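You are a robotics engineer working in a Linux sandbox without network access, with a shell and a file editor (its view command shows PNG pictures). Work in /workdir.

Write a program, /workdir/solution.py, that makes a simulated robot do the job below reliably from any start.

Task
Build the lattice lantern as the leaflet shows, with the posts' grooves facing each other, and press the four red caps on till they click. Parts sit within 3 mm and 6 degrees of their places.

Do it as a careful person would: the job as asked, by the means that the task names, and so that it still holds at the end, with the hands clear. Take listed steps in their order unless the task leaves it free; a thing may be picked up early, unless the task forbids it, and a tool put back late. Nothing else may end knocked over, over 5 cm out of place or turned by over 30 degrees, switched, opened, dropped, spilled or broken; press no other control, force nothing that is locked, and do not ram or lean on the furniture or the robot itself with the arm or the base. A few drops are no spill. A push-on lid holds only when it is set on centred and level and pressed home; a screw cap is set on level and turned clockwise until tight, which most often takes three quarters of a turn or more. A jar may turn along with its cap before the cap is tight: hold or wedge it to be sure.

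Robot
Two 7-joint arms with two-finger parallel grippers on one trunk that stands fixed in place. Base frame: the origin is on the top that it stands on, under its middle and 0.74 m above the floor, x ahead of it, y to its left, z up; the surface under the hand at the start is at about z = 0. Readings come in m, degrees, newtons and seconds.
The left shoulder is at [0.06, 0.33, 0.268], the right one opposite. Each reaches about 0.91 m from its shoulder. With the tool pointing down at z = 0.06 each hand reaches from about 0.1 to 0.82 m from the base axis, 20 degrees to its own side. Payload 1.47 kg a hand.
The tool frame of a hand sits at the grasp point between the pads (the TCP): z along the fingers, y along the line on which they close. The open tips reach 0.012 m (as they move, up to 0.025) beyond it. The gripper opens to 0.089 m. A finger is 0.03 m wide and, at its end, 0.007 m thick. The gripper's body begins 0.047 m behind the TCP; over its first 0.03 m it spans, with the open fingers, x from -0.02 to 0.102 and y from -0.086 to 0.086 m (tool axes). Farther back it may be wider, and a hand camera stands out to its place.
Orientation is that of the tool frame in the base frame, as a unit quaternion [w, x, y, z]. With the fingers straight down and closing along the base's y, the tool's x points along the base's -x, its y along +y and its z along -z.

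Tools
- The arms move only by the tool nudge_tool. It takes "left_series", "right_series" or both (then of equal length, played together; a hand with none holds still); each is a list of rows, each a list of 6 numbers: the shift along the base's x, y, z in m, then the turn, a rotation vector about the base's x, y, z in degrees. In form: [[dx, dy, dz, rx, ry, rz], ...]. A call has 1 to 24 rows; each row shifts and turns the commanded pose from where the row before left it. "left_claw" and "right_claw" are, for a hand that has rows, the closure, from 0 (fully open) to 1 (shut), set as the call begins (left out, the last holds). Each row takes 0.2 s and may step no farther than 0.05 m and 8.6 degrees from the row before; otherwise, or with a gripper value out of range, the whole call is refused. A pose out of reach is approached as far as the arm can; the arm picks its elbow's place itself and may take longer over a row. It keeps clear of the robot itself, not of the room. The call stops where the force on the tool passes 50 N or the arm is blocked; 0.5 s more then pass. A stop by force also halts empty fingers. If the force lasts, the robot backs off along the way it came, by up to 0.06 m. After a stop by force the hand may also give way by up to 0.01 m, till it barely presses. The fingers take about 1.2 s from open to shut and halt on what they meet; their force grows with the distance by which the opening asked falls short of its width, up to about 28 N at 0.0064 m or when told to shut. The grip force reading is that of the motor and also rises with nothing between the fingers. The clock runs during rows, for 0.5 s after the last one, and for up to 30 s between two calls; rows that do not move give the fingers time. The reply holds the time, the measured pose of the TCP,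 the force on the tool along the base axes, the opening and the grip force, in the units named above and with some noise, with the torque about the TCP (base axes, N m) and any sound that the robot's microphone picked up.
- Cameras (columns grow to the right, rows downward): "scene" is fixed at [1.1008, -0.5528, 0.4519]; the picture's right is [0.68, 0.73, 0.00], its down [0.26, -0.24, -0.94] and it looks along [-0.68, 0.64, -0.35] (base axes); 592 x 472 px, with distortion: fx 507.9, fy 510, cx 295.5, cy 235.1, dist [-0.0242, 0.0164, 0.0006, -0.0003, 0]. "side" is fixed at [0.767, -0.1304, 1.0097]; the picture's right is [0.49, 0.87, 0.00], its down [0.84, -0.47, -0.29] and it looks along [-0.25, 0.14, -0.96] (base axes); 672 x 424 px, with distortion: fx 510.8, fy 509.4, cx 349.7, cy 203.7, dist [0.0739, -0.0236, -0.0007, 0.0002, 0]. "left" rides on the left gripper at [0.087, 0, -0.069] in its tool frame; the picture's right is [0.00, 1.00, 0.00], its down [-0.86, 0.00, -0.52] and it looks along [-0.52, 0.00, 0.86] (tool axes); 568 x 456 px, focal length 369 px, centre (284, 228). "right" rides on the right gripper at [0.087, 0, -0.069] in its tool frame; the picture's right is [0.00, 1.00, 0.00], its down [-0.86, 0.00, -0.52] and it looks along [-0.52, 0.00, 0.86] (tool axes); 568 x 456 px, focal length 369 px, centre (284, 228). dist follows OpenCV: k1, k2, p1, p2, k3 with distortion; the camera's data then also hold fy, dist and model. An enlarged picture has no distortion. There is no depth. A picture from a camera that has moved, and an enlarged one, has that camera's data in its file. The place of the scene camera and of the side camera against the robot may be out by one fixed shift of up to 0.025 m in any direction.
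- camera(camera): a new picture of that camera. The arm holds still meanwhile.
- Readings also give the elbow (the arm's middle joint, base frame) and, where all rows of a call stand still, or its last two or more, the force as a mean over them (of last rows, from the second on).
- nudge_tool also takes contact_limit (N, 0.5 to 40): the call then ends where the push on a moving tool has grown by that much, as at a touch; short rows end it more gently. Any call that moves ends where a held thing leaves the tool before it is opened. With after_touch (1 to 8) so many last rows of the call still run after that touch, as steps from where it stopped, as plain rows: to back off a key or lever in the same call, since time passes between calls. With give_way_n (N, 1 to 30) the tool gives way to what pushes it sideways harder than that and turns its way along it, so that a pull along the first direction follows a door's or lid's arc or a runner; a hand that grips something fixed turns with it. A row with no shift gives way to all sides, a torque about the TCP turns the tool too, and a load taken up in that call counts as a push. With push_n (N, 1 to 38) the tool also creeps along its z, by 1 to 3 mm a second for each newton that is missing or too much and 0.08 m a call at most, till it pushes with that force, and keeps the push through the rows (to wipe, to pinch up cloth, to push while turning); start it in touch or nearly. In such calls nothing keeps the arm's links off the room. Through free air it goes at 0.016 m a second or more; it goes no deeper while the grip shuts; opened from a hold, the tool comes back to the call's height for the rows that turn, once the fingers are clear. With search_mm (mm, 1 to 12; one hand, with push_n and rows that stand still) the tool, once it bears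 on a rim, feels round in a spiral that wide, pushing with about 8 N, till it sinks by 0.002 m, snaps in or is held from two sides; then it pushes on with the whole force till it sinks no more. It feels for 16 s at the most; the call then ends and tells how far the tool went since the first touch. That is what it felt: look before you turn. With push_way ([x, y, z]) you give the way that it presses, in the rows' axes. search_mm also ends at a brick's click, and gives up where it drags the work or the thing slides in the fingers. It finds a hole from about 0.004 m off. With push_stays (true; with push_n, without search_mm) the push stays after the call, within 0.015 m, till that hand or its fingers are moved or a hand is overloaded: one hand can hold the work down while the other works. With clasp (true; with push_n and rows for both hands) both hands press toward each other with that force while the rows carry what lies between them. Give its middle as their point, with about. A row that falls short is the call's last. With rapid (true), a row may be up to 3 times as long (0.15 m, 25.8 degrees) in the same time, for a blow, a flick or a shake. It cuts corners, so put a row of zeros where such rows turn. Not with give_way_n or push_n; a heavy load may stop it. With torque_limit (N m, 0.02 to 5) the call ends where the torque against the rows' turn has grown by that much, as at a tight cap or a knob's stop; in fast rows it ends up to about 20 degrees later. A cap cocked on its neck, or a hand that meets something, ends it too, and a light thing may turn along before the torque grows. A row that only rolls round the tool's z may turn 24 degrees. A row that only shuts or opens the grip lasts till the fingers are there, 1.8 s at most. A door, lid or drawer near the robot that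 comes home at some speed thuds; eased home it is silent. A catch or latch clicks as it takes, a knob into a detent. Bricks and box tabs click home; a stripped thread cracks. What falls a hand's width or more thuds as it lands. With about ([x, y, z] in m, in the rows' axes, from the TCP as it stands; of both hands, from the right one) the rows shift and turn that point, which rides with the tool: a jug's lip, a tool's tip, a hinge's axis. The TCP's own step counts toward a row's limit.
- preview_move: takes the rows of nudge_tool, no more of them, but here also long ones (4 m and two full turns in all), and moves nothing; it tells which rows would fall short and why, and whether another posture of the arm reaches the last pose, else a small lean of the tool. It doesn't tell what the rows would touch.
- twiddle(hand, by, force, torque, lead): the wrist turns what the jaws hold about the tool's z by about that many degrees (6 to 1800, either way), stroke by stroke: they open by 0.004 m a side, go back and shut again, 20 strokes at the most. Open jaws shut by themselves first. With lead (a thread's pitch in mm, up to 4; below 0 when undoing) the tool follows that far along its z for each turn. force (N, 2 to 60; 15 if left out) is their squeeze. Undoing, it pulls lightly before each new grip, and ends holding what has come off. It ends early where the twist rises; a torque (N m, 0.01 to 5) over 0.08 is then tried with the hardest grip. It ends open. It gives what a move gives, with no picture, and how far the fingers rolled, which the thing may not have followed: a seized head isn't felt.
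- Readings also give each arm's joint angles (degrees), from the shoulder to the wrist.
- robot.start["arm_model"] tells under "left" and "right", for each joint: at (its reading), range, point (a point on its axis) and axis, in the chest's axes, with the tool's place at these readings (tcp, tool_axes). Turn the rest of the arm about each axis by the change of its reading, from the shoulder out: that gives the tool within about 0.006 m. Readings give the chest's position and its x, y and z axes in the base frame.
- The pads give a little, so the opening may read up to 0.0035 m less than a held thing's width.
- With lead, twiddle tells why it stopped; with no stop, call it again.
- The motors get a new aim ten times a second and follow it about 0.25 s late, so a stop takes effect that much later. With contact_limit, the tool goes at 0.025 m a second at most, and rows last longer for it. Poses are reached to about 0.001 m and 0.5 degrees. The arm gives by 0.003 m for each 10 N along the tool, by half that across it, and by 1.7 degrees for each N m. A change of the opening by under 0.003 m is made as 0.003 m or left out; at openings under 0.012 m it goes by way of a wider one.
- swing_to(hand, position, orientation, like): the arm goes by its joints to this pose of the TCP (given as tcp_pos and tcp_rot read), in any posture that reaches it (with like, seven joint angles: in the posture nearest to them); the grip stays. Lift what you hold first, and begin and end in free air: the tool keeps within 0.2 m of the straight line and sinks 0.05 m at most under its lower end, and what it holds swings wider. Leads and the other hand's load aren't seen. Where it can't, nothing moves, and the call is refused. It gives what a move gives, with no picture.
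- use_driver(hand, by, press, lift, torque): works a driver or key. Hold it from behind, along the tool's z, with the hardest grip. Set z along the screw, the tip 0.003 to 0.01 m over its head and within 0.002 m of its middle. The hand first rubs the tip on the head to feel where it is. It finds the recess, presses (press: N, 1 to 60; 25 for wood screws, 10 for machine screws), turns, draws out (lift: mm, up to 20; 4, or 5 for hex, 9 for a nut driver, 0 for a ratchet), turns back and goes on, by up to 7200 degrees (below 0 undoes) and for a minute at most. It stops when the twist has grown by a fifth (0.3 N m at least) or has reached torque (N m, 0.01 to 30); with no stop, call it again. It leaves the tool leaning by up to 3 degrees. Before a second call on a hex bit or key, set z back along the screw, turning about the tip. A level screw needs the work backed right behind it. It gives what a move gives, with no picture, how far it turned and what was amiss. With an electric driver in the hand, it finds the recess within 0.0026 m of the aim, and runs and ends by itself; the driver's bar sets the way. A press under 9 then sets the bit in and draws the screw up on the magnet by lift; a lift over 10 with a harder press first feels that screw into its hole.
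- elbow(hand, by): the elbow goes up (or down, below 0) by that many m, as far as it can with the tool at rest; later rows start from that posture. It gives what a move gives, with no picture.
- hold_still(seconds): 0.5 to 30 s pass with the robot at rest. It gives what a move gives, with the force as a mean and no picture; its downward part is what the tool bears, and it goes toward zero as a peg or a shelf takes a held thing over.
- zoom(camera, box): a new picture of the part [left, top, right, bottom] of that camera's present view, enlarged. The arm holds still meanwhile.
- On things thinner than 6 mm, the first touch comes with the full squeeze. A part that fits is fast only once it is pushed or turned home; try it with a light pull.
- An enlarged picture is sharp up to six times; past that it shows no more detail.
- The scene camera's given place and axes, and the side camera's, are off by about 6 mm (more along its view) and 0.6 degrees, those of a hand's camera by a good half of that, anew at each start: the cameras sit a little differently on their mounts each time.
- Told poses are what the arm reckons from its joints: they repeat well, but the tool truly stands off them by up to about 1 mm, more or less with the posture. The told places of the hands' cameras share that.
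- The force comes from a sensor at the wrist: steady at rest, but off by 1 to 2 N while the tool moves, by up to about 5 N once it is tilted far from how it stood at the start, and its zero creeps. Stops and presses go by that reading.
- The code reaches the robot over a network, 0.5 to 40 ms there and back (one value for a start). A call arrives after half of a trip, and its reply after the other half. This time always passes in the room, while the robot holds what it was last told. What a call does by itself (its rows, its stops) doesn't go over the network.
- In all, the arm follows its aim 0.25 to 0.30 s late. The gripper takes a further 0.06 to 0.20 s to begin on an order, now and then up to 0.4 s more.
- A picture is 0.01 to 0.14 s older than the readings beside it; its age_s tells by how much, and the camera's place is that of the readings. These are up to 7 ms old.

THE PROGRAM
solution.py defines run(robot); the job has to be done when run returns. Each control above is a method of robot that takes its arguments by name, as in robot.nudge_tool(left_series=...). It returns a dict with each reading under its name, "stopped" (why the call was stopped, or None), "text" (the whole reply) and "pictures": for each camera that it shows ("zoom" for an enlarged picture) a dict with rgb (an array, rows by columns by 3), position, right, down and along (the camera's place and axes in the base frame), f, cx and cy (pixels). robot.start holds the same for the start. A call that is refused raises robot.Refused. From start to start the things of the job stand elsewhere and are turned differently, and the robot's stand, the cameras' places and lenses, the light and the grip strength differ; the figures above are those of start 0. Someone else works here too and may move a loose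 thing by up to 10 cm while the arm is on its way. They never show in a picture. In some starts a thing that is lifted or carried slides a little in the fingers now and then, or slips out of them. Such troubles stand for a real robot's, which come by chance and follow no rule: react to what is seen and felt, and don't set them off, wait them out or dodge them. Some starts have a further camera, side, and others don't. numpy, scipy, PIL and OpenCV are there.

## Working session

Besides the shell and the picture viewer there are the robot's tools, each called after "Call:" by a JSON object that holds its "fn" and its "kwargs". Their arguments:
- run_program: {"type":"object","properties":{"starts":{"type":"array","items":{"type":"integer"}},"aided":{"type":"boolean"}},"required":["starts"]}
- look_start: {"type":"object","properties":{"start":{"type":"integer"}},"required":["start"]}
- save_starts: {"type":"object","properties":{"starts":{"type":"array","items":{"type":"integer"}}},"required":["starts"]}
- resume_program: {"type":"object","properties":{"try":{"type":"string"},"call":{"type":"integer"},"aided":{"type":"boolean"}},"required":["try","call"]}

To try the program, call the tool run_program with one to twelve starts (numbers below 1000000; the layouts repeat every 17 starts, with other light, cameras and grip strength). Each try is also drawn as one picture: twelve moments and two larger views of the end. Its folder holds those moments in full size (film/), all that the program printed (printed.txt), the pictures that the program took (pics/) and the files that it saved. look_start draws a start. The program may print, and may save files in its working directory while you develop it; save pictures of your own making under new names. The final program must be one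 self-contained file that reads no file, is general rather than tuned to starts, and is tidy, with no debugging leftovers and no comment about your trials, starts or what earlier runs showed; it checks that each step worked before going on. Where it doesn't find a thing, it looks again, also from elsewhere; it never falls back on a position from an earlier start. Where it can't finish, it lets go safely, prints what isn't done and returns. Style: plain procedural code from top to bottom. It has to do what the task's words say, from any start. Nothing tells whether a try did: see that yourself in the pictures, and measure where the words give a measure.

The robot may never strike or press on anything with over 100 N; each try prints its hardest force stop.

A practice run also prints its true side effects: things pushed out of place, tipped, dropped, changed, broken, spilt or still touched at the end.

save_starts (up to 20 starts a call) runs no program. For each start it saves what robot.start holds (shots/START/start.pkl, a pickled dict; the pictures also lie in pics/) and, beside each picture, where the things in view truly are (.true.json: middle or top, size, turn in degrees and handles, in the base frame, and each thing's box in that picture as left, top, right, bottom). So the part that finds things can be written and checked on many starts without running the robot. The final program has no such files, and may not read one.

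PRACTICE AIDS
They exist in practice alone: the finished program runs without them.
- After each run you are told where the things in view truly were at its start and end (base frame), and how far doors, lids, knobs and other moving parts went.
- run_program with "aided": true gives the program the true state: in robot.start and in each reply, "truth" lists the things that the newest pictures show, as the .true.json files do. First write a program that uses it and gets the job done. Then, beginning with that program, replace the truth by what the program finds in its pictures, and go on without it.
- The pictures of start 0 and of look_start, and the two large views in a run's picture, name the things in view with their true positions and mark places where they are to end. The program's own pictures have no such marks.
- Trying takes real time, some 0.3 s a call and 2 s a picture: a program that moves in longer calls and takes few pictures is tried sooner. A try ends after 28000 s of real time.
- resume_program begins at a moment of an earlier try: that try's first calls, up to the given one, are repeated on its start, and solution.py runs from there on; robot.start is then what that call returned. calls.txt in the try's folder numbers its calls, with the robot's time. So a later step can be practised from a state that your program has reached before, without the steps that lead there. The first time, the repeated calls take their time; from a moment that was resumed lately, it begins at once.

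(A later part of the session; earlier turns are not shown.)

Call:
{"fn": "run_program", "kwargs": {"starts": [151,152,153,154,155,156,157,158,159,160]}}

```text
start 151: the program ran to its end; ended at 1834 s after 1280 calls; force stops 0; side effects: none; picture: runs/036_start151/film.png
truly, at the start (base frame, m): oak lantern base middle [0.475, 0.17, 0.029], turned 90.0 degrees; red candle cup middle [0.679, -0.089, 0.024], turned 34.0 degrees; battery candle middle [0.605, 0.299, 0.037], turned 138.0 degrees; grooved walnut post middle [0.596, -0.155, 0.096], turned 90.0 degrees; lattice panel middle [0.542, 0.475, 0.064], turned 90.0 degrees; maple rail middle [0.398, 0.335, 0.022], turned 90.0 degrees; grooved walnut post middle [0.542, -0.155, 0.096], turned 90.0 degrees; lattice panel middle [0.494, 0.475, 0.064], turned 90.0 degrees; maple rail middle [0.446, 0.335, 0.022], turned 90.0 degrees; grooved walnut post middle [0.488, -0.155, 0.096], turned 90.0 degrees; lattice panel middle [0.446, 0.475, 0.064], turned 90.0 degrees; maple rail middle [0.494, 0.335, 0.022], turned 90.0 degrees; grooved walnut post middle [0.434, -0.155, 0.096], turned 90.0 degrees; lattice panel middle [0.398, 0.475, 0.064], turned 90.0 degrees; maple rail middle [0.542, 0.335, 0.022], turned 90.0 degrees; oak top frame middle [0.46, -0.013, 0.017], turned 90.0 degrees
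truly, at the end (base frame, m): oak lantern base middle [0.476, 0.17, 0.029], turned 90.0 degrees; red candle cup middle [0.475, 0.17, 0.05], turned 64.0 degrees; battery candle middle [0.475, 0.17, 0.076], turned -41.0 degrees; grooved walnut post middle [0.53, 0.116, 0.098], turned 90.0 degrees; lattice panel middle [0.53, 0.17, 0.086], turned -90.0 degrees; maple rail middle [0.422, 0.17, 0.145], turned 90.0 degrees; grooved walnut post middle [0.422, 0.116, 0.098], turned 0.0 degrees; lattice panel middle [0.422, 0.17, 0.086], turned -90.0 degrees; maple rail middle [0.476, 0.116, 0.145], turned 0.0 degrees; grooved walnut post middle [0.53, 0.224, 0.098], turned -180.0 degrees; lattice panel middle [0.476, 0.224, 0.086], turned 0.0 degrees; maple rail middle [0.475, 0.224, 0.145], turned 0.0 degrees; grooved walnut post middle [0.422, 0.224, 0.098], turned -89.0 degrees; lattice panel middle [0.476, 0.116, 0.086], turned 0.0 degrees; maple rail middle [0.53, 0.17, 0.145], turned 90.0 degrees; oak top frame middle [0.476, 0.171, 0.161], turned -179.0 degrees
Trying again: the rail lies otherwise than it seemed.
Trying again: the rail has moved.
Trying again: the rail is not where it was.
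The lantern is built.

start 152: the program ran to its end; ended at 1734 s after 1224 calls; force stops 0; side effects: none; picture: runs/036_start152/film.png
truly, at the start (base frame, m): oak lantern base middle [0.472, 0.165, 0.029], turned 90.0 degrees; red candle cup middle [0.636, -0.033, 0.024], turned -107.0 degrees; battery candle middle [0.613, 0.041, 0.037], turned 90.0 degrees; grooved walnut post middle [0.595, -0.159, 0.096], turned 90.0 degrees; lattice panel middle [0.538, 0.47, 0.064], turned 90.0 degrees; maple rail middle [0.354, 0.23, 0.022], turned -91.0 degrees; grooved walnut post middle [0.541, -0.16, 0.096], turned 90.0 degrees; lattice panel middle [0.49, 0.47, 0.064], turned 90.0 degrees; maple rail middle [0.442, 0.33, 0.022], turned 90.0 degrees; grooved walnut post middle [0.487, -0.16, 0.096], turned 90.0 degrees; lattice panel middle [0.442, 0.47, 0.064], turned 90.0 degrees; maple rail middle [0.49, 0.33, 0.022], turned 90.0 degrees; grooved walnut post middle [0.433, -0.16, 0.096], turned 90.0 degrees; lattice panel middle [0.394, 0.47, 0.064], turned 90.0 degrees; maple rail middle [0.561, 0.305, 0.022], turned 86.0 degrees; oak top frame middle [0.458, -0.018, 0.017], turned 90.0 degrees
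truly, at the end (base frame, m): oak lantern base middle [0.473, 0.164, 0.029], turned 90.0 degrees; red candle cup middle [0.473, 0.164, 0.05], turned -76.0 degrees; battery candle middle [0.474, 0.164, 0.076], turned 150.0 degrees; grooved walnut post middle [0.528, 0.11, 0.098], turned 91.0 degrees; lattice panel middle [0.474, 0.11, 0.086], turned 1.0 degrees; maple rail middle [0.42, 0.163, 0.145], turned 90.0 degrees; grooved walnut post middle [0.42, 0.109, 0.098], turned 1.0 degrees; lattice panel middle [0.473, 0.218, 0.086], turned 1.0 degrees; maple rail middle [0.474, 0.11, 0.145], turned 0.0 degrees; grooved walnut post middle [0.419, 0.218, 0.098], turned -90.0 degrees; lattice panel middle [0.528, 0.164, 0.086], turned 90.0 degrees; maple rail middle [0.473, 0.218, 0.145], turned 1.0 degrees; grooved walnut post middle [0.527, 0.219, 0.098], turned -180.0 degrees; lattice panel middle [0.42, 0.163, 0.086], turned -90.0 degrees; maple rail middle [0.528, 0.164, 0.145], turned -90.0 degrees; oak top frame middle [0.473, 0.164, 0.161], turned -179.0 degrees
Trying again: the cap has slid in the fingers.
The lantern is built.

start 153: the program ran to its end; ended at 1809 s after 1229 calls; force stops 0; side effects: none; picture: runs/036_start153/film.png
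truly, at the start (base frame, m): oak lantern base middle [0.425, 0.02, 0.029], turned 90.0 degrees; red candle cup middle [0.608, -0.182, 0.024], turned 73.0 degrees; battery candle middle [0.624, 0.195, 0.037], turned 99.0 degrees; grooved walnut post middle [0.546, -0.305, 0.096], turned 90.0 degrees; lattice panel middle [0.492, 0.325, 0.064], turned 90.0 degrees; maple rail middle [0.271, 0.29, 0.017], turned -146.0 degrees; grooved walnut post middle [0.492, -0.305, 0.096], turned 90.0 degrees; lattice panel middle [0.444, 0.325, 0.064], turned 90.0 degrees; maple rail middle [0.411, 0.187, 0.022], turned 81.0 degrees; grooved walnut post middle [0.438, -0.305, 0.096], turned 90.0 degrees; lattice panel middle [0.396, 0.325, 0.064], turned 90.0 degrees; maple rail middle [0.555, -0.106, 0.022], turned 178.0 degrees; grooved walnut post middle [0.384, -0.305, 0.096], turned 90.0 degrees; lattice panel middle [0.348, 0.325, 0.064], turned 90.0 degrees; maple rail middle [0.538, 0.191, 0.022], turned 92.0 degrees; oak top frame middle [0.41, -0.163, 0.017], turned 90.0 degrees
truly, at the end (base frame, m): oak lantern base middle [0.426, 0.02, 0.029], turned 90.0 degrees; red candle cup middle [0.426, 0.02, 0.05], turned -16.0 degrees; battery candle middle [0.426, 0.021, 0.076], turned 9.0 degrees; grooved walnut post middle [0.372, -0.034, 0.098], turned 0.0 degrees; lattice panel middle [0.372, 0.019, 0.086], turned -90.0 degrees; maple rail middle [0.48, 0.019, 0.145], turned 90.0 degrees; grooved walnut post middle [0.48, -0.034, 0.098], turned 90.0 degrees; lattice panel middle [0.426, -0.035, 0.086], turned -180.0 degrees; maple rail middle [0.426, 0.074, 0.145], turned -180.0 degrees; grooved walnut post middle [0.48, 0.074, 0.098], turned -180.0 degrees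; lattice panel middle [0.48, 0.019, 0.086], turned -90.0 degrees; maple rail middle [0.372, 0.019, 0.145], turned 90.0 degrees; grooved walnut post middle [0.371, 0.074, 0.098], turned -90.0 degrees; lattice panel middle [0.426, 0.074, 0.086], turned 0.0 degrees; maple rail middle [0.426, -0.035, 0.145], turned 180.0 degrees; oak top frame middle [0.426, 0.019, 0.161], turned -180.0 degrees
Trying again: the cap has slid in the fingers.
The lantern is built.

start 154: the program ran to its end; ended at 1804 s after 1272 calls; force stops 0; side effects: none; picture: runs/036_start154/film.png
truly, at the start (base frame, m): oak lantern base middle [0.425, 0.02, 0.029], turned 90.0 degrees; red candle cup middle [0.623, -0.314, 0.024], turned -145.0 degrees; battery candle middle [0.579, 0.143, 0.037], turned -99.0 degrees; grooved walnut post middle [0.546, -0.305, 0.096], turned 90.0 degrees; lattice panel middle [0.492, 0.325, 0.064], turned 90.0 degrees; maple rail middle [0.32, 0.162, 0.022], turned -137.0 degrees; grooved walnut post middle [0.492, -0.305, 0.096], turned 90.0 degrees; lattice panel middle [0.444, 0.325, 0.064], turned 90.0 degrees; maple rail middle [0.404, 0.21, 0.022], turned -105.0 degrees; grooved walnut post middle [0.438, -0.305, 0.096], turned 90.0 degrees; lattice panel middle [0.396, 0.325, 0.064], turned 90.0 degrees; maple rail middle [0.444, 0.185, 0.022], turned 90.0 degrees; grooved walnut post middle [0.384, -0.305, 0.096], turned 90.0 degrees; lattice panel middle [0.348, 0.325, 0.064], turned 90.0 degrees; maple rail middle [0.492, 0.185, 0.022], turned 90.0 degrees; oak top frame middle [0.41, -0.163, 0.017], turned 90.0 degrees
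truly, at the end (base frame, m): oak lantern base middle [0.426, 0.02, 0.029], turned 90.0 degrees; red candle cup middle [0.426, 0.02, 0.05], turned -26.0 degrees; battery candle middle [0.426, 0.02, 0.076], turned 170.0 degrees; grooved walnut post middle [0.48, -0.034, 0.098], turned 90.0 degrees; lattice panel middle [0.426, -0.034, 0.086], turned 180.0 degrees; maple rail middle [0.48, 0.02, 0.145], turned -90.0 degrees; grooved walnut post middle [0.372, -0.034, 0.098], turned 0.0 degrees; lattice panel middle [0.372, 0.019, 0.086], turned -90.0 degrees; maple rail middle [0.426, 0.074, 0.145], turned -180.0 degrees; grooved walnut post middle [0.48, 0.074, 0.098], turned -180.0 degrees; lattice panel middle [0.48, 0.02, 0.086], turned -90.0 degrees; maple rail middle [0.372, 0.02, 0.145], turned -90.0 degrees; grooved walnut post middle [0.371, 0.074, 0.098], turned -90.0 degrees; lattice panel middle [0.426, 0.074, 0.086], turned 0.0 degrees; maple rail middle [0.426, -0.034, 0.145], turned 180.0 degrees; oak top frame middle [0.426, 0.02, 0.161], turned -180.0 degrees
Trying again: the rail has moved.
Trying again: the rail is not where it was.
The lantern is built.

start 155: the program ran to its end; ended at 2550 s after 1686 calls; force stops 0; side effects: none; picture: runs/036_start155/film.png
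truly, at the start (base frame, m): oak lantern base middle [0.425, 0.02, 0.029], turned 90.0 degrees; red candle cup middle [0.622, -0.301, 0.024], turned -87.0 degrees; battery candle middle [0.617, 0.13, 0.037], turned -128.0 degrees; grooved walnut post middle [0.546, -0.305, 0.096], turned 90.0 degrees; lattice panel middle [0.492, 0.325, 0.064], turned 90.0 degrees; maple rail middle [0.379, 0.202, 0.022], turned -62.0 degrees; grooved walnut post middle [0.492, -0.305, 0.096], turned 90.0 degrees; lattice panel middle [0.444, 0.325, 0.064], turned 90.0 degrees; maple rail middle [0.304, 0.2, 0.022], turned 105.0 degrees; grooved walnut post middle [0.438, -0.305, 0.096], turned 90.0 degrees; lattice panel middle [0.396, 0.325, 0.064], turned 90.0 degrees; maple rail middle [0.452, 0.21, 0.022], turned -79.0 degrees; grooved walnut post middle [0.384, -0.305, 0.096], turned 90.0 degrees; lattice panel middle [0.348, 0.325, 0.064], turned 90.0 degrees; maple rail middle [0.519, 0.176, 0.022], turned -79.0 degrees; oak top frame middle [0.41, -0.163, 0.017], turned 90.0 degrees
truly, at the end (base frame, m): oak lantern base middle [0.426, 0.02, 0.029], turned 90.0 degrees; red candle cup middle [0.426, 0.02, 0.05], turned 34.0 degrees; battery candle middle [0.426, 0.019, 0.076], turned 112.0 degrees; grooved walnut post middle [0.372, 0.074, 0.098], turned -90.0 degrees; lattice panel middle [0.48, 0.019, 0.086], turned -90.0 degrees; maple rail middle [0.427, -0.035, 0.145], turned -180.0 degrees; grooved walnut post middle [0.48, 0.074, 0.098], turned 180.0 degrees; lattice panel middle [0.372, 0.019, 0.086], turned -90.0 degrees; maple rail middle [0.372, 0.019, 0.145], turned 90.0 degrees; grooved walnut post middle [0.372, -0.035, 0.098], turned 0.0 degrees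; lattice panel middle [0.427, -0.035, 0.086], turned -180.0 degrees; maple rail middle [0.426, 0.073, 0.145], turned 0.0 degrees; grooved walnut post middle [0.48, -0.034, 0.098], turned 90.0 degrees; lattice panel middle [0.426, 0.074, 0.086], turned -180.0 degrees; maple rail middle [0.48, 0.019, 0.145], turned 90.0 degrees; oak top frame middle [0.426, 0.02, 0.161], turned 90.0 degrees
Trying again: the arm was stopped on its way.
Trying again: the post has left the fingers.
Trying again: the post lies otherwise than it seemed.
Trying again: the post lies otherwise than it seemed.
Trying again: the post lies otherwise than it seemed.
Trying again: the post lies otherwise than it seemed.
Trying again: the post lies otherwise than it seemed.
Trying again: the post lies otherwise than it seemed.
Trying again: the post lies otherwise than it seemed.
Trying again: the post lies otherwise than it seemed.
Trying again: the post lies otherwise than it seemed.
Trying again: the post lies otherwise than it seemed.
Trying again: the post lies otherwise than it seemed.
Trying again: the post lies otherwise than it seemed.
Trying again: the post lies otherwise than it seemed.
Trying again: the post lies otherwise than it seemed.
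Trying again: the post lies otherwise than it seemed.
Trying again: the post does not sit right.
Trying again: the rail has moved.
Trying again: the fingers met something beside the rail.
Trying again: the fingers met something beside the rail.
Trying again: the rail is not felt where it was seen.
Trying again: the cap has moved.
Trying again: the cap is not where it was.
The lantern is built.

start 156: the program ran to its end; ended at 1839 s after 1287 calls; force stops 0; side effects: none; picture: runs/036_start156/film.png
truly, at the start (base frame, m): oak lantern base middle [0.425, 0.02, 0.029], turned 90.0 degrees; red candle cup middle [0.626, -0.08, 0.024], turned 0.0 degrees; battery candle middle [0.625, -0.252, 0.037], turned 106.0 degrees; grooved walnut post middle [0.546, -0.305, 0.096], turned 90.0 degrees; lattice panel middle [0.492, 0.325, 0.064], turned 90.0 degrees; maple rail middle [0.307, 0.068, 0.022], turned -73.0 degrees; grooved walnut post middle [0.492, -0.305, 0.096], turned 90.0 degrees; lattice panel middle [0.444, 0.325, 0.064], turned 90.0 degrees; maple rail middle [0.264, 0.318, 0.01], turned 132.0 degrees; grooved walnut post middle [0.438, -0.305, 0.096], turned 90.0 degrees; lattice panel middle [0.396, 0.325, 0.064], turned 90.0 degrees; maple rail middle [0.457, 0.419, 0.022], turned -4.0 degrees; grooved walnut post middle [0.384, -0.305, 0.096], turned 90.0 degrees; lattice panel middle [0.348, 0.325, 0.064], turned 90.0 degrees; maple rail middle [0.464, 0.2, 0.022], turned -173.0 degrees; oak top frame middle [0.41, -0.163, 0.017], turned 90.0 degrees
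truly, at the end (base frame, m): oak lantern base middle [0.426, 0.02, 0.029], turned 90.0 degrees; red candle cup middle [0.425, 0.02, 0.05], turned -120.0 degrees; battery candle middle [0.425, 0.02, 0.076], turned -74.0 degrees; grooved walnut post middle [0.371, 0.074, 0.098], turned -90.0 degrees; lattice panel middle [0.426, -0.035, 0.086], turned 0.0 degrees; maple rail middle [0.371, 0.019, 0.145], turned -90.0 degrees; grooved walnut post middle [0.48, -0.034, 0.098], turned 90.0 degrees; lattice panel middle [0.371, 0.019, 0.086], turned 90.0 degrees; maple rail middle [0.426, 0.074, 0.145], turned 0.0 degrees; grooved walnut post middle [0.372, -0.034, 0.098], turned 0.0 degrees; lattice panel middle [0.426, 0.074, 0.086], turned -180.0 degrees; maple rail middle [0.426, -0.035, 0.145], turned 0.0 degrees; grooved walnut post middle [0.48, 0.074, 0.098], turned -180.0 degrees; lattice panel middle [0.48, 0.019, 0.086], turned -90.0 degrees; maple rail middle [0.48, 0.019, 0.145], turned -90.0 degrees; oak top frame middle [0.426, 0.019, 0.161], turned -180.0 degrees
Trying again: the post lies otherwise than it seemed.
Trying again: the cap has slid in the fingers.
Trying again: the roof has moved.
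Trying again: the roof lies otherwise than it seemed.
The lantern is built.

start 157: the program ran to its end; ended at 1995 s after 1347 calls; force stops 0; side effects: none; picture: runs/036_start157/film.png
truly, at the start (base frame, m): oak lantern base middle [0.422, 0.015, 0.029], turned 90.0 degrees; red candle cup middle [0.598, -0.202, 0.024], turned -113.0 degrees; battery candle middle [0.61, -0.28, 0.037], turned 30.0 degrees; grooved walnut post middle [0.543, -0.31, 0.096], turned 90.0 degrees; lattice panel middle [0.49, 0.32, 0.064], turned 90.0 degrees; maple rail middle [0.337, 0.213, 0.022], turned 53.0 degrees; grooved walnut post middle [0.489, -0.31, 0.096], turned 90.0 degrees; lattice panel middle [0.442, 0.32, 0.064], turned 90.0 degrees; maple rail middle [0.394, 0.18, 0.022], turned 90.0 degrees; grooved walnut post middle [0.435, -0.31, 0.096], turned 90.0 degrees; lattice panel middle [0.394, 0.32, 0.064], turned 90.0 degrees; maple rail middle [0.442, 0.18, 0.022], turned 90.0 degrees; grooved walnut post middle [0.381, -0.31, 0.096], turned 90.0 degrees; lattice panel middle [0.346, 0.32, 0.064], turned 90.0 degrees; maple rail middle [0.641, 0.219, 0.007], turned -89.0 degrees; oak top frame middle [0.407, -0.168, 0.017], turned 90.0 degrees
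truly, at the end (base frame, m): oak lantern base middle [0.424, 0.015, 0.029], turned 90.0 degrees; red candle cup middle [0.424, 0.016, 0.05], turned 99.0 degrees; battery candle middle [0.424, 0.015, 0.076], turned 121.0 degrees; grooved walnut post middle [0.37, -0.039, 0.098], turned 0.0 degrees; lattice panel middle [0.37, 0.015, 0.086], turned 90.0 degrees; maple rail middle [0.37, 0.015, 0.145], turned 90.0 degrees; grooved walnut post middle [0.478, -0.039, 0.098], turned 90.0 degrees; lattice panel middle [0.424, -0.039, 0.086], turned 0.0 degrees; maple rail middle [0.478, 0.015, 0.145], turned 90.0 degrees; grooved walnut post middle [0.37, 0.069, 0.098], turned -90.0 degrees; lattice panel middle [0.425, 0.07, 0.086], turned 180.0 degrees; maple rail middle [0.424, -0.039, 0.145], turned 180.0 degrees; grooved walnut post middle [0.478, 0.069, 0.098], turned 180.0 degrees; lattice panel middle [0.478, 0.014, 0.086], turned -90.0 degrees; maple rail middle [0.425, 0.07, 0.145], turned 180.0 degrees; oak top frame middle [0.424, 0.015, 0.161], turned -90.0 degrees
Trying again: the panel has slid in the fingers.
The lantern is built.

start 158: the program ran to its end; ended at 1884 s after 1269 calls; force stops 0; side effects: none; picture: runs/036_start158/film.png
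truly, at the start (base frame, m): oak lantern base middle [0.425, 0.02, 0.029], turned 90.0 degrees; red candle cup middle [0.623, -0.356, 0.024], turned 172.0 degrees; battery candle middle [0.509, 0.157, 0.037], turned 159.0 degrees; grooved walnut post middle [0.546, -0.305, 0.096], turned 90.0 degrees; lattice panel middle [0.492, 0.325, 0.064], turned 90.0 degrees; maple rail middle [0.348, 0.185, 0.022], turned 90.0 degrees; grooved walnut post middle [0.492, -0.305, 0.096], turned 90.0 degrees; lattice panel middle [0.444, 0.325, 0.064], turned 90.0 degrees; maple rail middle [0.306, 0.039, 0.022], turned -109.0 degrees; grooved walnut post middle [0.438, -0.305, 0.096], turned 90.0 degrees; lattice panel middle [0.396, 0.325, 0.064], turned 90.0 degrees; maple rail middle [0.444, 0.185, 0.022], turned 90.0 degrees; grooved walnut post middle [0.384, -0.305, 0.096], turned 90.0 degrees; lattice panel middle [0.348, 0.325, 0.064], turned 90.0 degrees; maple rail middle [0.446, 0.399, 0.022], turned 176.0 degrees; oak top frame middle [0.41, -0.163, 0.017], turned 90.0 degrees
truly, at the end (base frame, m): oak lantern base middle [0.426, 0.021, 0.029], turned 90.0 degrees; red candle cup middle [0.426, 0.021, 0.05], turned -97.0 degrees; battery candle middle [0.426, 0.021, 0.076], turned 157.0 degrees; grooved walnut post middle [0.372, -0.033, 0.098], turned 0.0 degrees; lattice panel middle [0.426, -0.033, 0.086], turned 180.0 degrees; maple rail middle [0.426, 0.075, 0.145], turned 0.0 degrees; grooved walnut post middle [0.48, -0.034, 0.098], turned 90.0 degrees; lattice panel middle [0.372, 0.02, 0.086], turned -90.0 degrees; maple rail middle [0.48, 0.02, 0.145], turned -90.0 degrees; grooved walnut post middle [0.48, 0.075, 0.098], turned 180.0 degrees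; lattice panel middle [0.427, 0.075, 0.086], turned 180.0 degrees; maple rail middle [0.426, -0.034, 0.145], turned 180.0 degrees; grooved walnut post middle [0.372, 0.075, 0.098], turned -90.0 degrees; lattice panel middle [0.48, 0.02, 0.086], turned -90.0 degrees; maple rail middle [0.372, 0.021, 0.145], turned 90.0 degrees; oak top frame middle [0.426, 0.02, 0.161], turned 180.0 degrees
Trying again: the post lies otherwise than it seemed.
Trying again: the cap lies otherwise than it seemed.
Trying again: the cap lies otherwise than it seemed.
The lantern is built.

start 159: the program ran to its end; ended at 1987 s after 1390 calls; force stops 0; side effects: none; picture: runs/036_start159/film.png
truly, at the start (base frame, m): oak lantern base middle [0.425, 0.02, 0.029], turned 90.0 degrees; red candle cup middle [0.544, -0.125, 0.024], turned -23.0 degrees; battery candle middle [0.628, -0.115, 0.037], turned -88.0 degrees; grooved walnut post middle [0.546, -0.305, 0.096], turned 90.0 degrees; lattice panel middle [0.492, 0.325, 0.064], turned 90.0 degrees; maple rail middle [0.348, 0.185, 0.022], turned 90.0 degrees; grooved walnut post middle [0.492, -0.305, 0.096], turned 90.0 degrees; lattice panel middle [0.444, 0.325, 0.064], turned 90.0 degrees; maple rail middle [0.259, 0.322, 0.016], turned 165.0 degrees; grooved walnut post middle [0.438, -0.305, 0.096], turned 90.0 degrees; lattice panel middle [0.396, 0.325, 0.064], turned 90.0 degrees; maple rail middle [0.444, 0.185, 0.022], turned 90.0 degrees; grooved walnut post middle [0.384, -0.305, 0.096], turned 90.0 degrees; lattice panel middle [0.348, 0.325, 0.064], turned 90.0 degrees; maple rail middle [0.492, 0.185, 0.022], turned 90.0 degrees; oak top frame middle [0.41, -0.163, 0.017],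 turned 90.0 degrees
truly, at the end (base frame, m): oak lantern base middle [0.426, 0.02, 0.029], turned 90.0 degrees; red candle cup middle [0.425, 0.02, 0.05], turned -53.0 degrees; battery candle middle [0.425, 0.02, 0.076], turned 92.0 degrees; grooved walnut post middle [0.48, -0.034, 0.098], turned 90.0 degrees; lattice panel middle [0.426, -0.034, 0.086], turned 180.0 degrees; maple rail middle [0.427, 0.074, 0.145], turned 0.0 degrees; grooved walnut post middle [0.372, -0.034, 0.098], turned 0.0 degrees; lattice panel middle [0.372, 0.019, 0.086], turned -90.0 degrees; maple rail middle [0.372, 0.02, 0.145], turned -90.0 degrees; grooved walnut post middle [0.372, 0.074, 0.098], turned -90.0 degrees; lattice panel middle [0.427, 0.074, 0.086], turned -180.0 degrees; maple rail middle [0.426, -0.034, 0.145], turned 0.0 degrees; grooved walnut post middle [0.48, 0.074, 0.098], turned 180.0 degrees; lattice panel middle [0.48, 0.02, 0.086], turned -90.0 degrees; maple rail middle [0.48, 0.02, 0.145], turned 90.0 degrees; oak top frame middle [0.426, 0.02, 0.161], turned 180.0 degrees
Trying again: the rail has moved.
Trying again: the rail lies otherwise than it seemed.
Trying again: the rail has left the fingers.
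Trying again: the frame has left the fingers.
Trying again: the arm was stopped on its way.
Trying again: the frame has left the fingers.
The lantern is built.

start 160: the program ran to its end; ended at 2098 s after 1405 calls; force stops 0; side effects: none; picture: runs/036_start160/film.png
truly, at the start (base frame, m): oak lantern base middle [0.425, -0.08, 0.029], turned 90.0 degrees; red candle cup middle [0.586, -0.262, 0.024], turned 163.0 degrees; battery candle middle [0.555, -0.164, 0.037], turned 150.0 degrees; grooved walnut post middle [0.546, -0.405, 0.096], turned 90.0 degrees; lattice panel middle [0.492, 0.225, 0.064], turned 90.0 degrees; maple rail middle [0.273, 0.049, 0.007], turned -83.0 degrees; grooved walnut post middle [0.492, -0.405, 0.096], turned 90.0 degrees; lattice panel middle [0.444, 0.225, 0.064], turned 90.0 degrees; maple rail middle [0.374, 0.101, 0.022], turned -173.0 degrees; grooved walnut post middle [0.438, -0.405, 0.096], turned 90.0 degrees; lattice panel middle [0.396, 0.225, 0.064], turned 90.0 degrees; maple rail middle [0.608, 0.06, 0.022], turned 107.0 degrees; grooved walnut post middle [0.384, -0.405, 0.096], turned 90.0 degrees; lattice panel middle [0.348, 0.225, 0.064], turned 90.0 degrees; maple rail middle [0.492, 0.085, 0.022], turned 90.0 degrees; oak top frame middle [0.41, -0.263, 0.017], turned 90.0 degrees
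truly, at the end (base frame, m): oak lantern base middle [0.426, -0.08, 0.029], turned 90.0 degrees; red candle cup middle [0.425, -0.08, 0.05], turned -16.0 degrees; battery candle middle [0.426, -0.08, 0.076], turned -91.0 degrees; grooved walnut post middle [0.48, -0.026, 0.098], turned 180.0 degrees; lattice panel middle [0.426, -0.134, 0.086], turned -180.0 degrees; maple rail middle [0.426, -0.134, 0.145], turned 0.0 degrees; grooved walnut post middle [0.372, -0.134, 0.098], turned 0.0 degrees; lattice panel middle [0.426, -0.025, 0.086], turned -180.0 degrees; maple rail middle [0.48, -0.08, 0.145], turned -90.0 degrees; grooved walnut post middle [0.372, -0.026, 0.098], turned -90.0 degrees; lattice panel middle [0.372, -0.08, 0.086], turned 90.0 degrees; maple rail middle [0.426, -0.026, 0.145], turned 0.0 degrees; grooved walnut post middle [0.48, -0.134, 0.098], turned 90.0 degrees; lattice panel middle [0.48, -0.08, 0.086], turned 90.0 degrees; maple rail middle [0.372, -0.08, 0.145], turned 90.0 degrees; oak top frame middle [0.426, -0.08, 0.161], turned 180.0 degrees
Trying again: the post is not where it was.
Trying again: the panel did not go in.
Trying again: the cap has slid in the fingers.
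The lantern is built.
```

```bash
cd /workdir && cmp solution.py /tmp/solution_036.py && echo same && cat ends.py && python ends.py 036; ls runs/036_start151 runs/036_start151/film; grep -il "click" runs/036_*/printed.txt; head -5 runs/036_start151/calls.txt; grep -c -i click runs/036_*/calls.txt
```

```text
same
import cv2,sys,glob,numpy as np
runs=sorted(glob.glob('/workdir/runs/%s_start*'%sys.argv[1]),key=lambda r:int(r.split('start')[1]))
T=[]
for r in runs:
    im=cv2.imread(sorted(glob.glob(r+'/film/*.png'))[-1])
    im=cv2.resize(im,None,fx=400/im.shape[1],fy=400/im.shape[1],interpolation=cv2.INTER_AREA); im=np.pad(im,((0,max(0,330-im.shape[0])),(0,0),(0,0)))[:330]
    cv2.putText(im,r.split('start')[1],(4,20),0,0.7,(0,255,255),2); T.append(im)
while len(T)%4: T.append(T[0]*0)
cv2.imwrite('v/a.png',np.vstack([np.hstack(T[i:i+4]) for i in range(0,len(T),4)]))
runs/036_start151:
calls.txt
film
film.png
pics
printed.txt
solution.py

runs/036_start151/film:
00_0s.png
01_35s.png
02_92s.png
03_166s.png
04_284s.png
05_409s.png
06_644s.png
07_885s.png
08_1091s.png
09_1289s.png
10_1585s.png
11_1834s.png
1 2.2 s nudge_tool
2 3.7 s nudge_tool
3 5.9 s swing_to
4 8.1 s swing_to
5 10.3 s swing_to
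runs/036_start151/calls.txt:0
runs/036_start152/calls.txt:0
runs/036_start153/calls.txt:0
runs/036_start154/calls.txt:0
runs/036_start155/calls.txt:0
runs/036_start156/calls.txt:0
runs/036_start157/calls.txt:0
runs/036_start158/calls.txt:0
runs/036_start159/calls.txt:0
runs/036_start160/calls.txt:0
```

View /workdir/v/a.png

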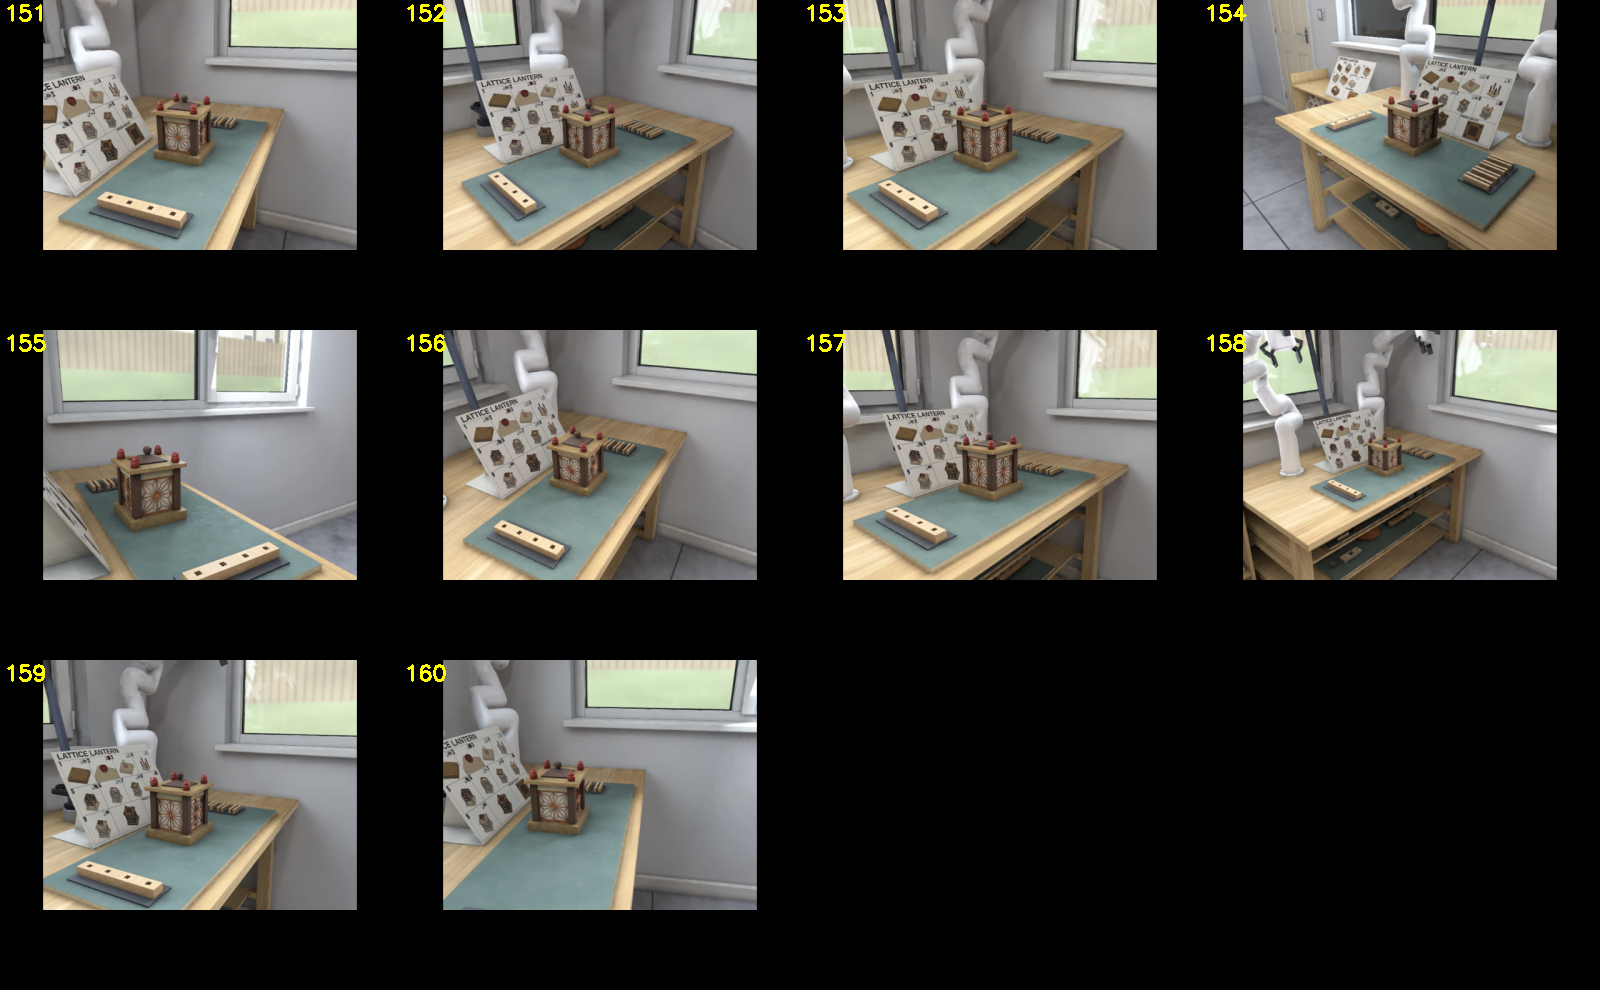

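View /workdir/runs/036_start155/film.png

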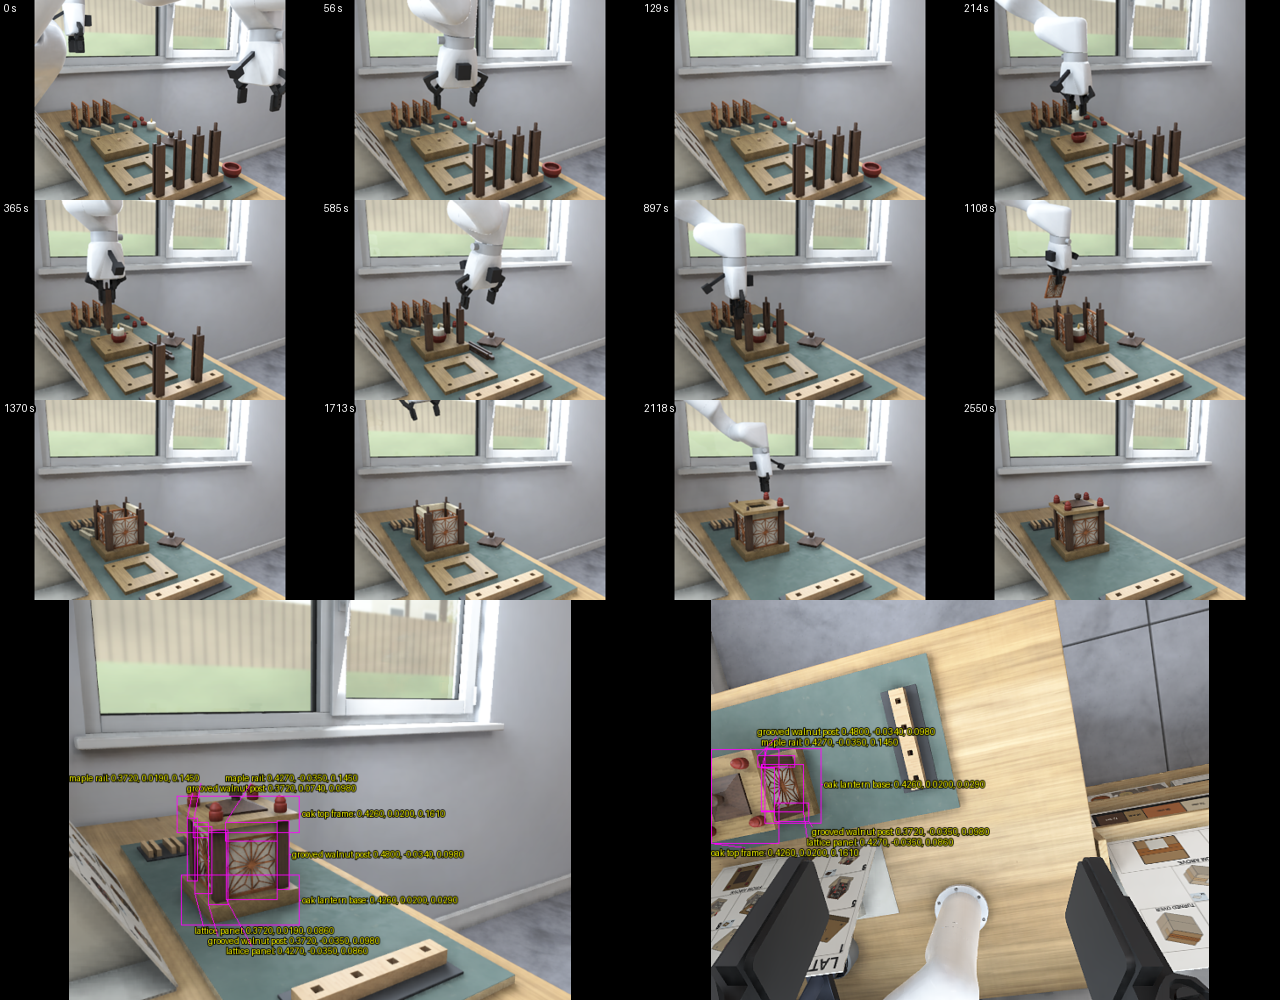

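```bash
cd /workdir && cat /tmp/pp.py; python - <<'E'
import cv2,glob,numpy as np
T=[]
for s in range(151,161):
    fs=sorted(glob.glob('runs/036_start%d/pics/*.png'%s),key=lambda f:int(f.split('/')[-1].split('_')[0]))
    for f in fs[-2:]:
        im=cv2.resize(cv2.imread(f),(400,320),interpolation=cv2.INTER_AREA); cv2.putText(im,'%d %s'%(s,f.split('/')[-1][:-4]),(4,18),0,0.55,(0,255,255),2); T.append(im)
cv2.imwrite('v/b.png',np.vstack([np.hstack(T[i:i+4]) for i in range(0,20,4)]))
E
awk '$2>280 && $2<860 && ($4=="zoom"||$4=="camera") {printf "%s:%d:%s ", $1,$2,substr($4,1,1)}' runs/036_start155/calls.txt
```

```text
# pp.py run n n n ... : plain pictures of a clean run
import sys,glob,cv2,numpy as np
fs={int(f.split('/')[-1].split('_')[0]):f for f in glob.glob('/workdir/runs/%s/pics/*.png'%sys.argv[1])}
ims=[]
for a in sys.argv[2:]:
    ks=[k for k in sorted(fs) if int(a.split('-')[0])<=k<=int(a.split('-')[-1])] if '-' in a else [max(k for k in fs if k<=int(a))]
    for n in ks:
        im=cv2.resize(cv2.imread(fs[n]),(400,321),interpolation=cv2.INTER_AREA); cv2.putText(im,str(n),(5,25),0,.8,(255,255,255),2); ims.append(im)
c=4; ims+=[0*ims[0]]*(-len(ims)%c)
cv2.imwrite('/workdir/v/a.png',np.vstack([np.hstack(ims[i:i+c]) for i in range(0,len(ims),c)]))
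197:291:c 200:293:c 203:295:c 206:298:c 211:307:c 214:309:c 217:311:c 220:314:c 224:347:z 227:349:z 232:354:z 241:366:z 244:369:z 247:372:z 250:375:z 251:375:z 266:396:z 269:397:z 270:398:z 275:429:z 278:430:z 283:436:z 292:447:z 295:449:z 298:453:z 301:456:z 302:456:z 317:477:z 320:478:z 321:479:z 326:497:z 329:499:z 333:515:z 336:517:z 341:523:z 350:535:z 353:537:z 356:541:z 359:544:z 360:544:z 375:565:z 378:567:z 379:568:z 384:577:z 387:579:z 394:592:z 397:593:z 403:604:z 406:606:z 413:619:z 416:621:z 421:631:z 424:633:z 428:639:z 431:640:z 438:652:z 441:654:z 447:665:z 450:667:z 457:679:z 460:680:z 465:690:z 468:692:z 475:704:z 478:706:z 483:716:z 486:718:z 493:730:z 496:732:z 501:742:z 504:744:z 508:750:z 511:752:z 516:757:z 525:796:z 526:796:z 535:816:z 538:817:z 543:823:z 554:838:z 557:841:z 560:844:z 563:847:z 564:847:z 
```

View /workdir/v/b.png

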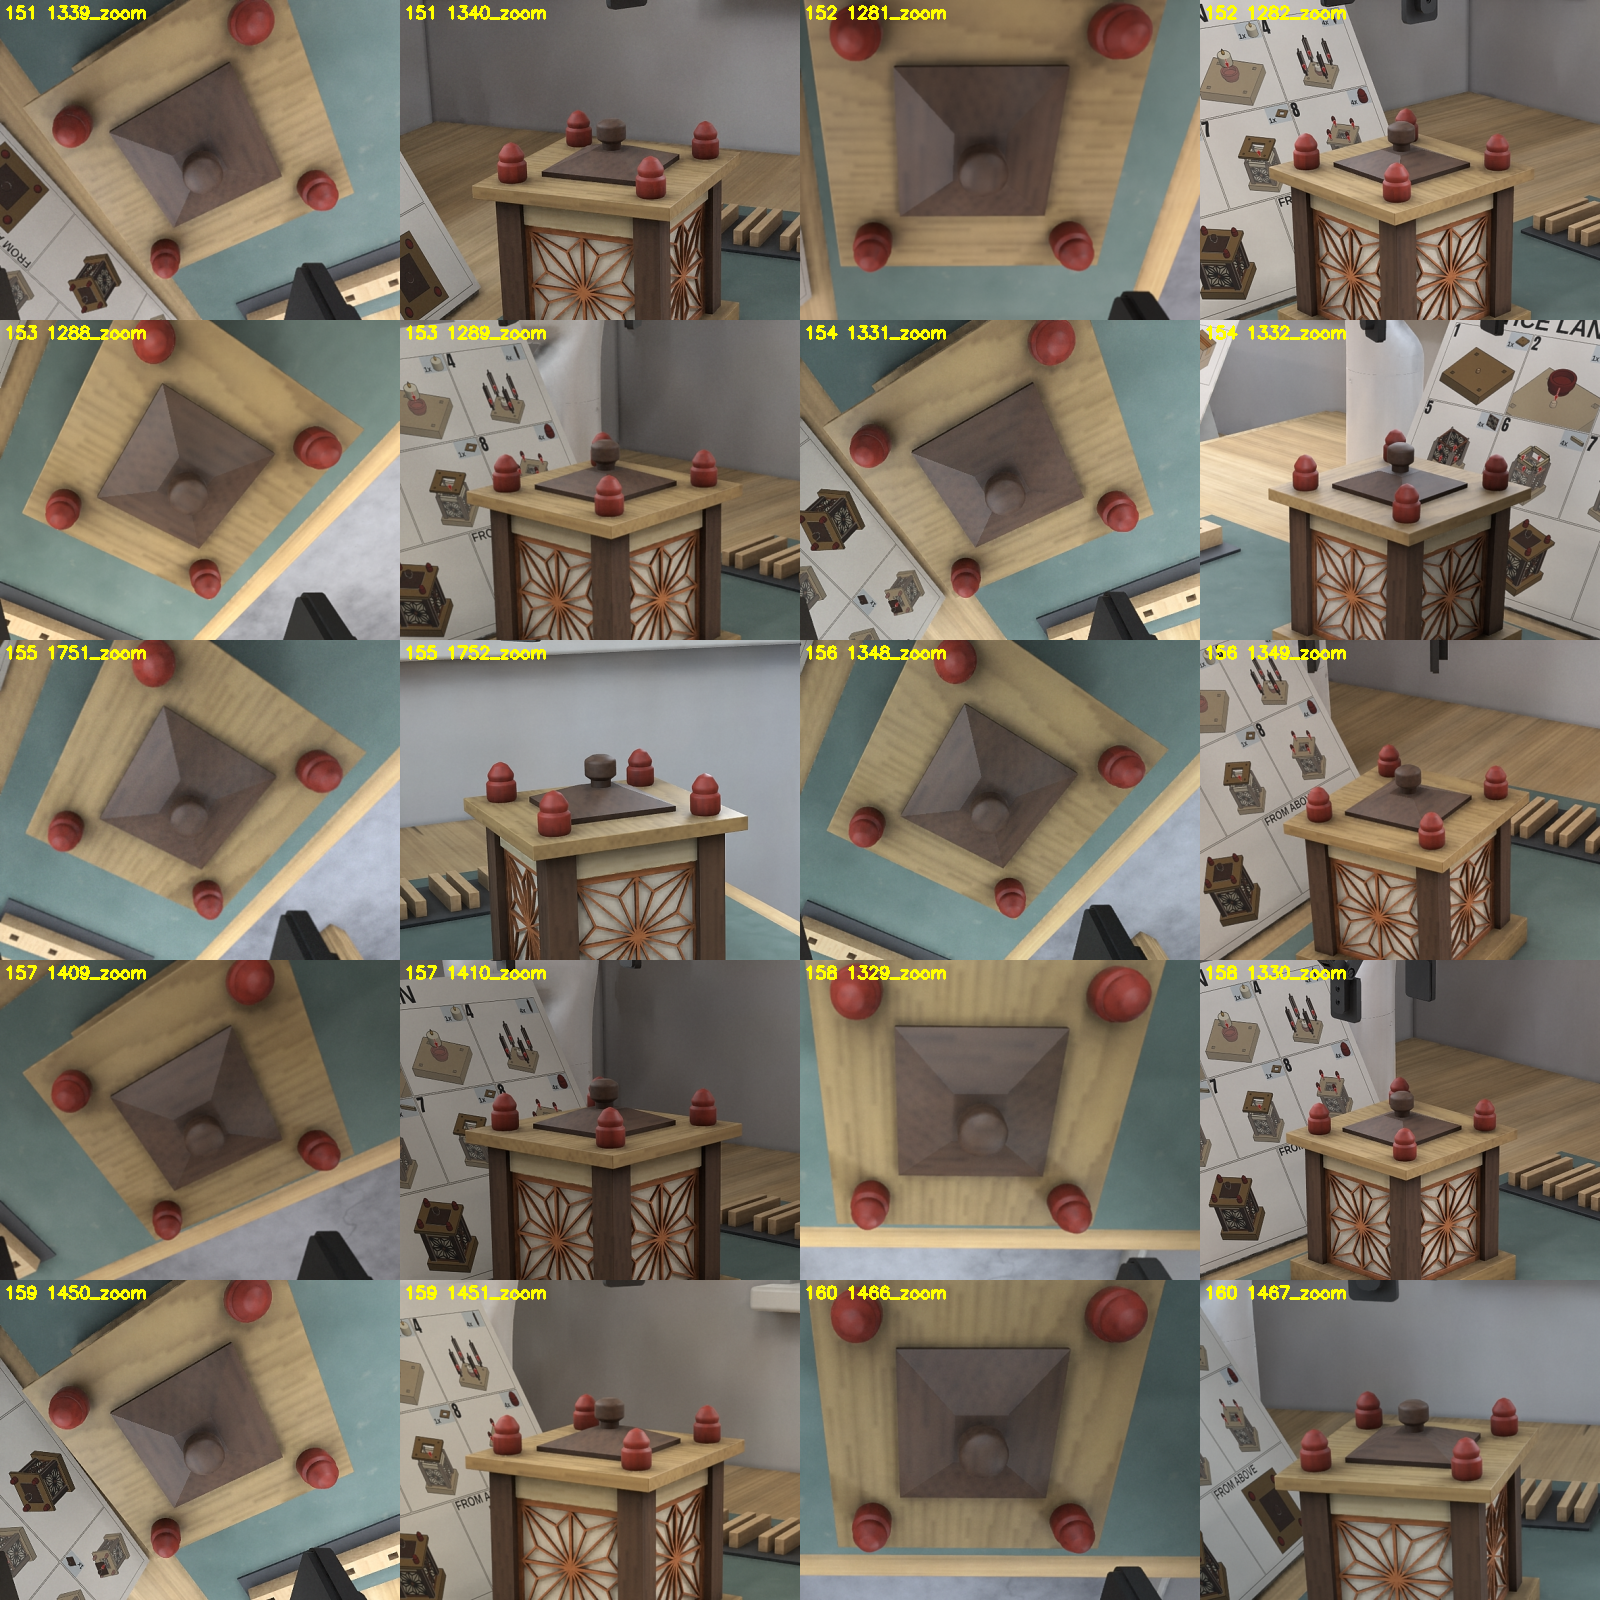

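```bash
cd /workdir && ls runs/036_start155/pics | sort -n | awk -F_ '$1>380 && $1<580 {printf "%s ",$1}'; python /tmp/pp.py 036_start155 440-540
```

```text
388 388 391 391 394 394 397 397 398 398 414 414 417 417 418 418 423 423 426 426 434 434 437 437 443 443 446 446 454 454 457 457 462 462 465 465 469 469 472 472 480 480 483 483 489 489 492 492 499 499 502 502 508 508 511 511 518 518 521 521 526 526 529 529 537 537 540 540 545 545 548 548 552 552 555 555 560 560 570 570 571 571 
```

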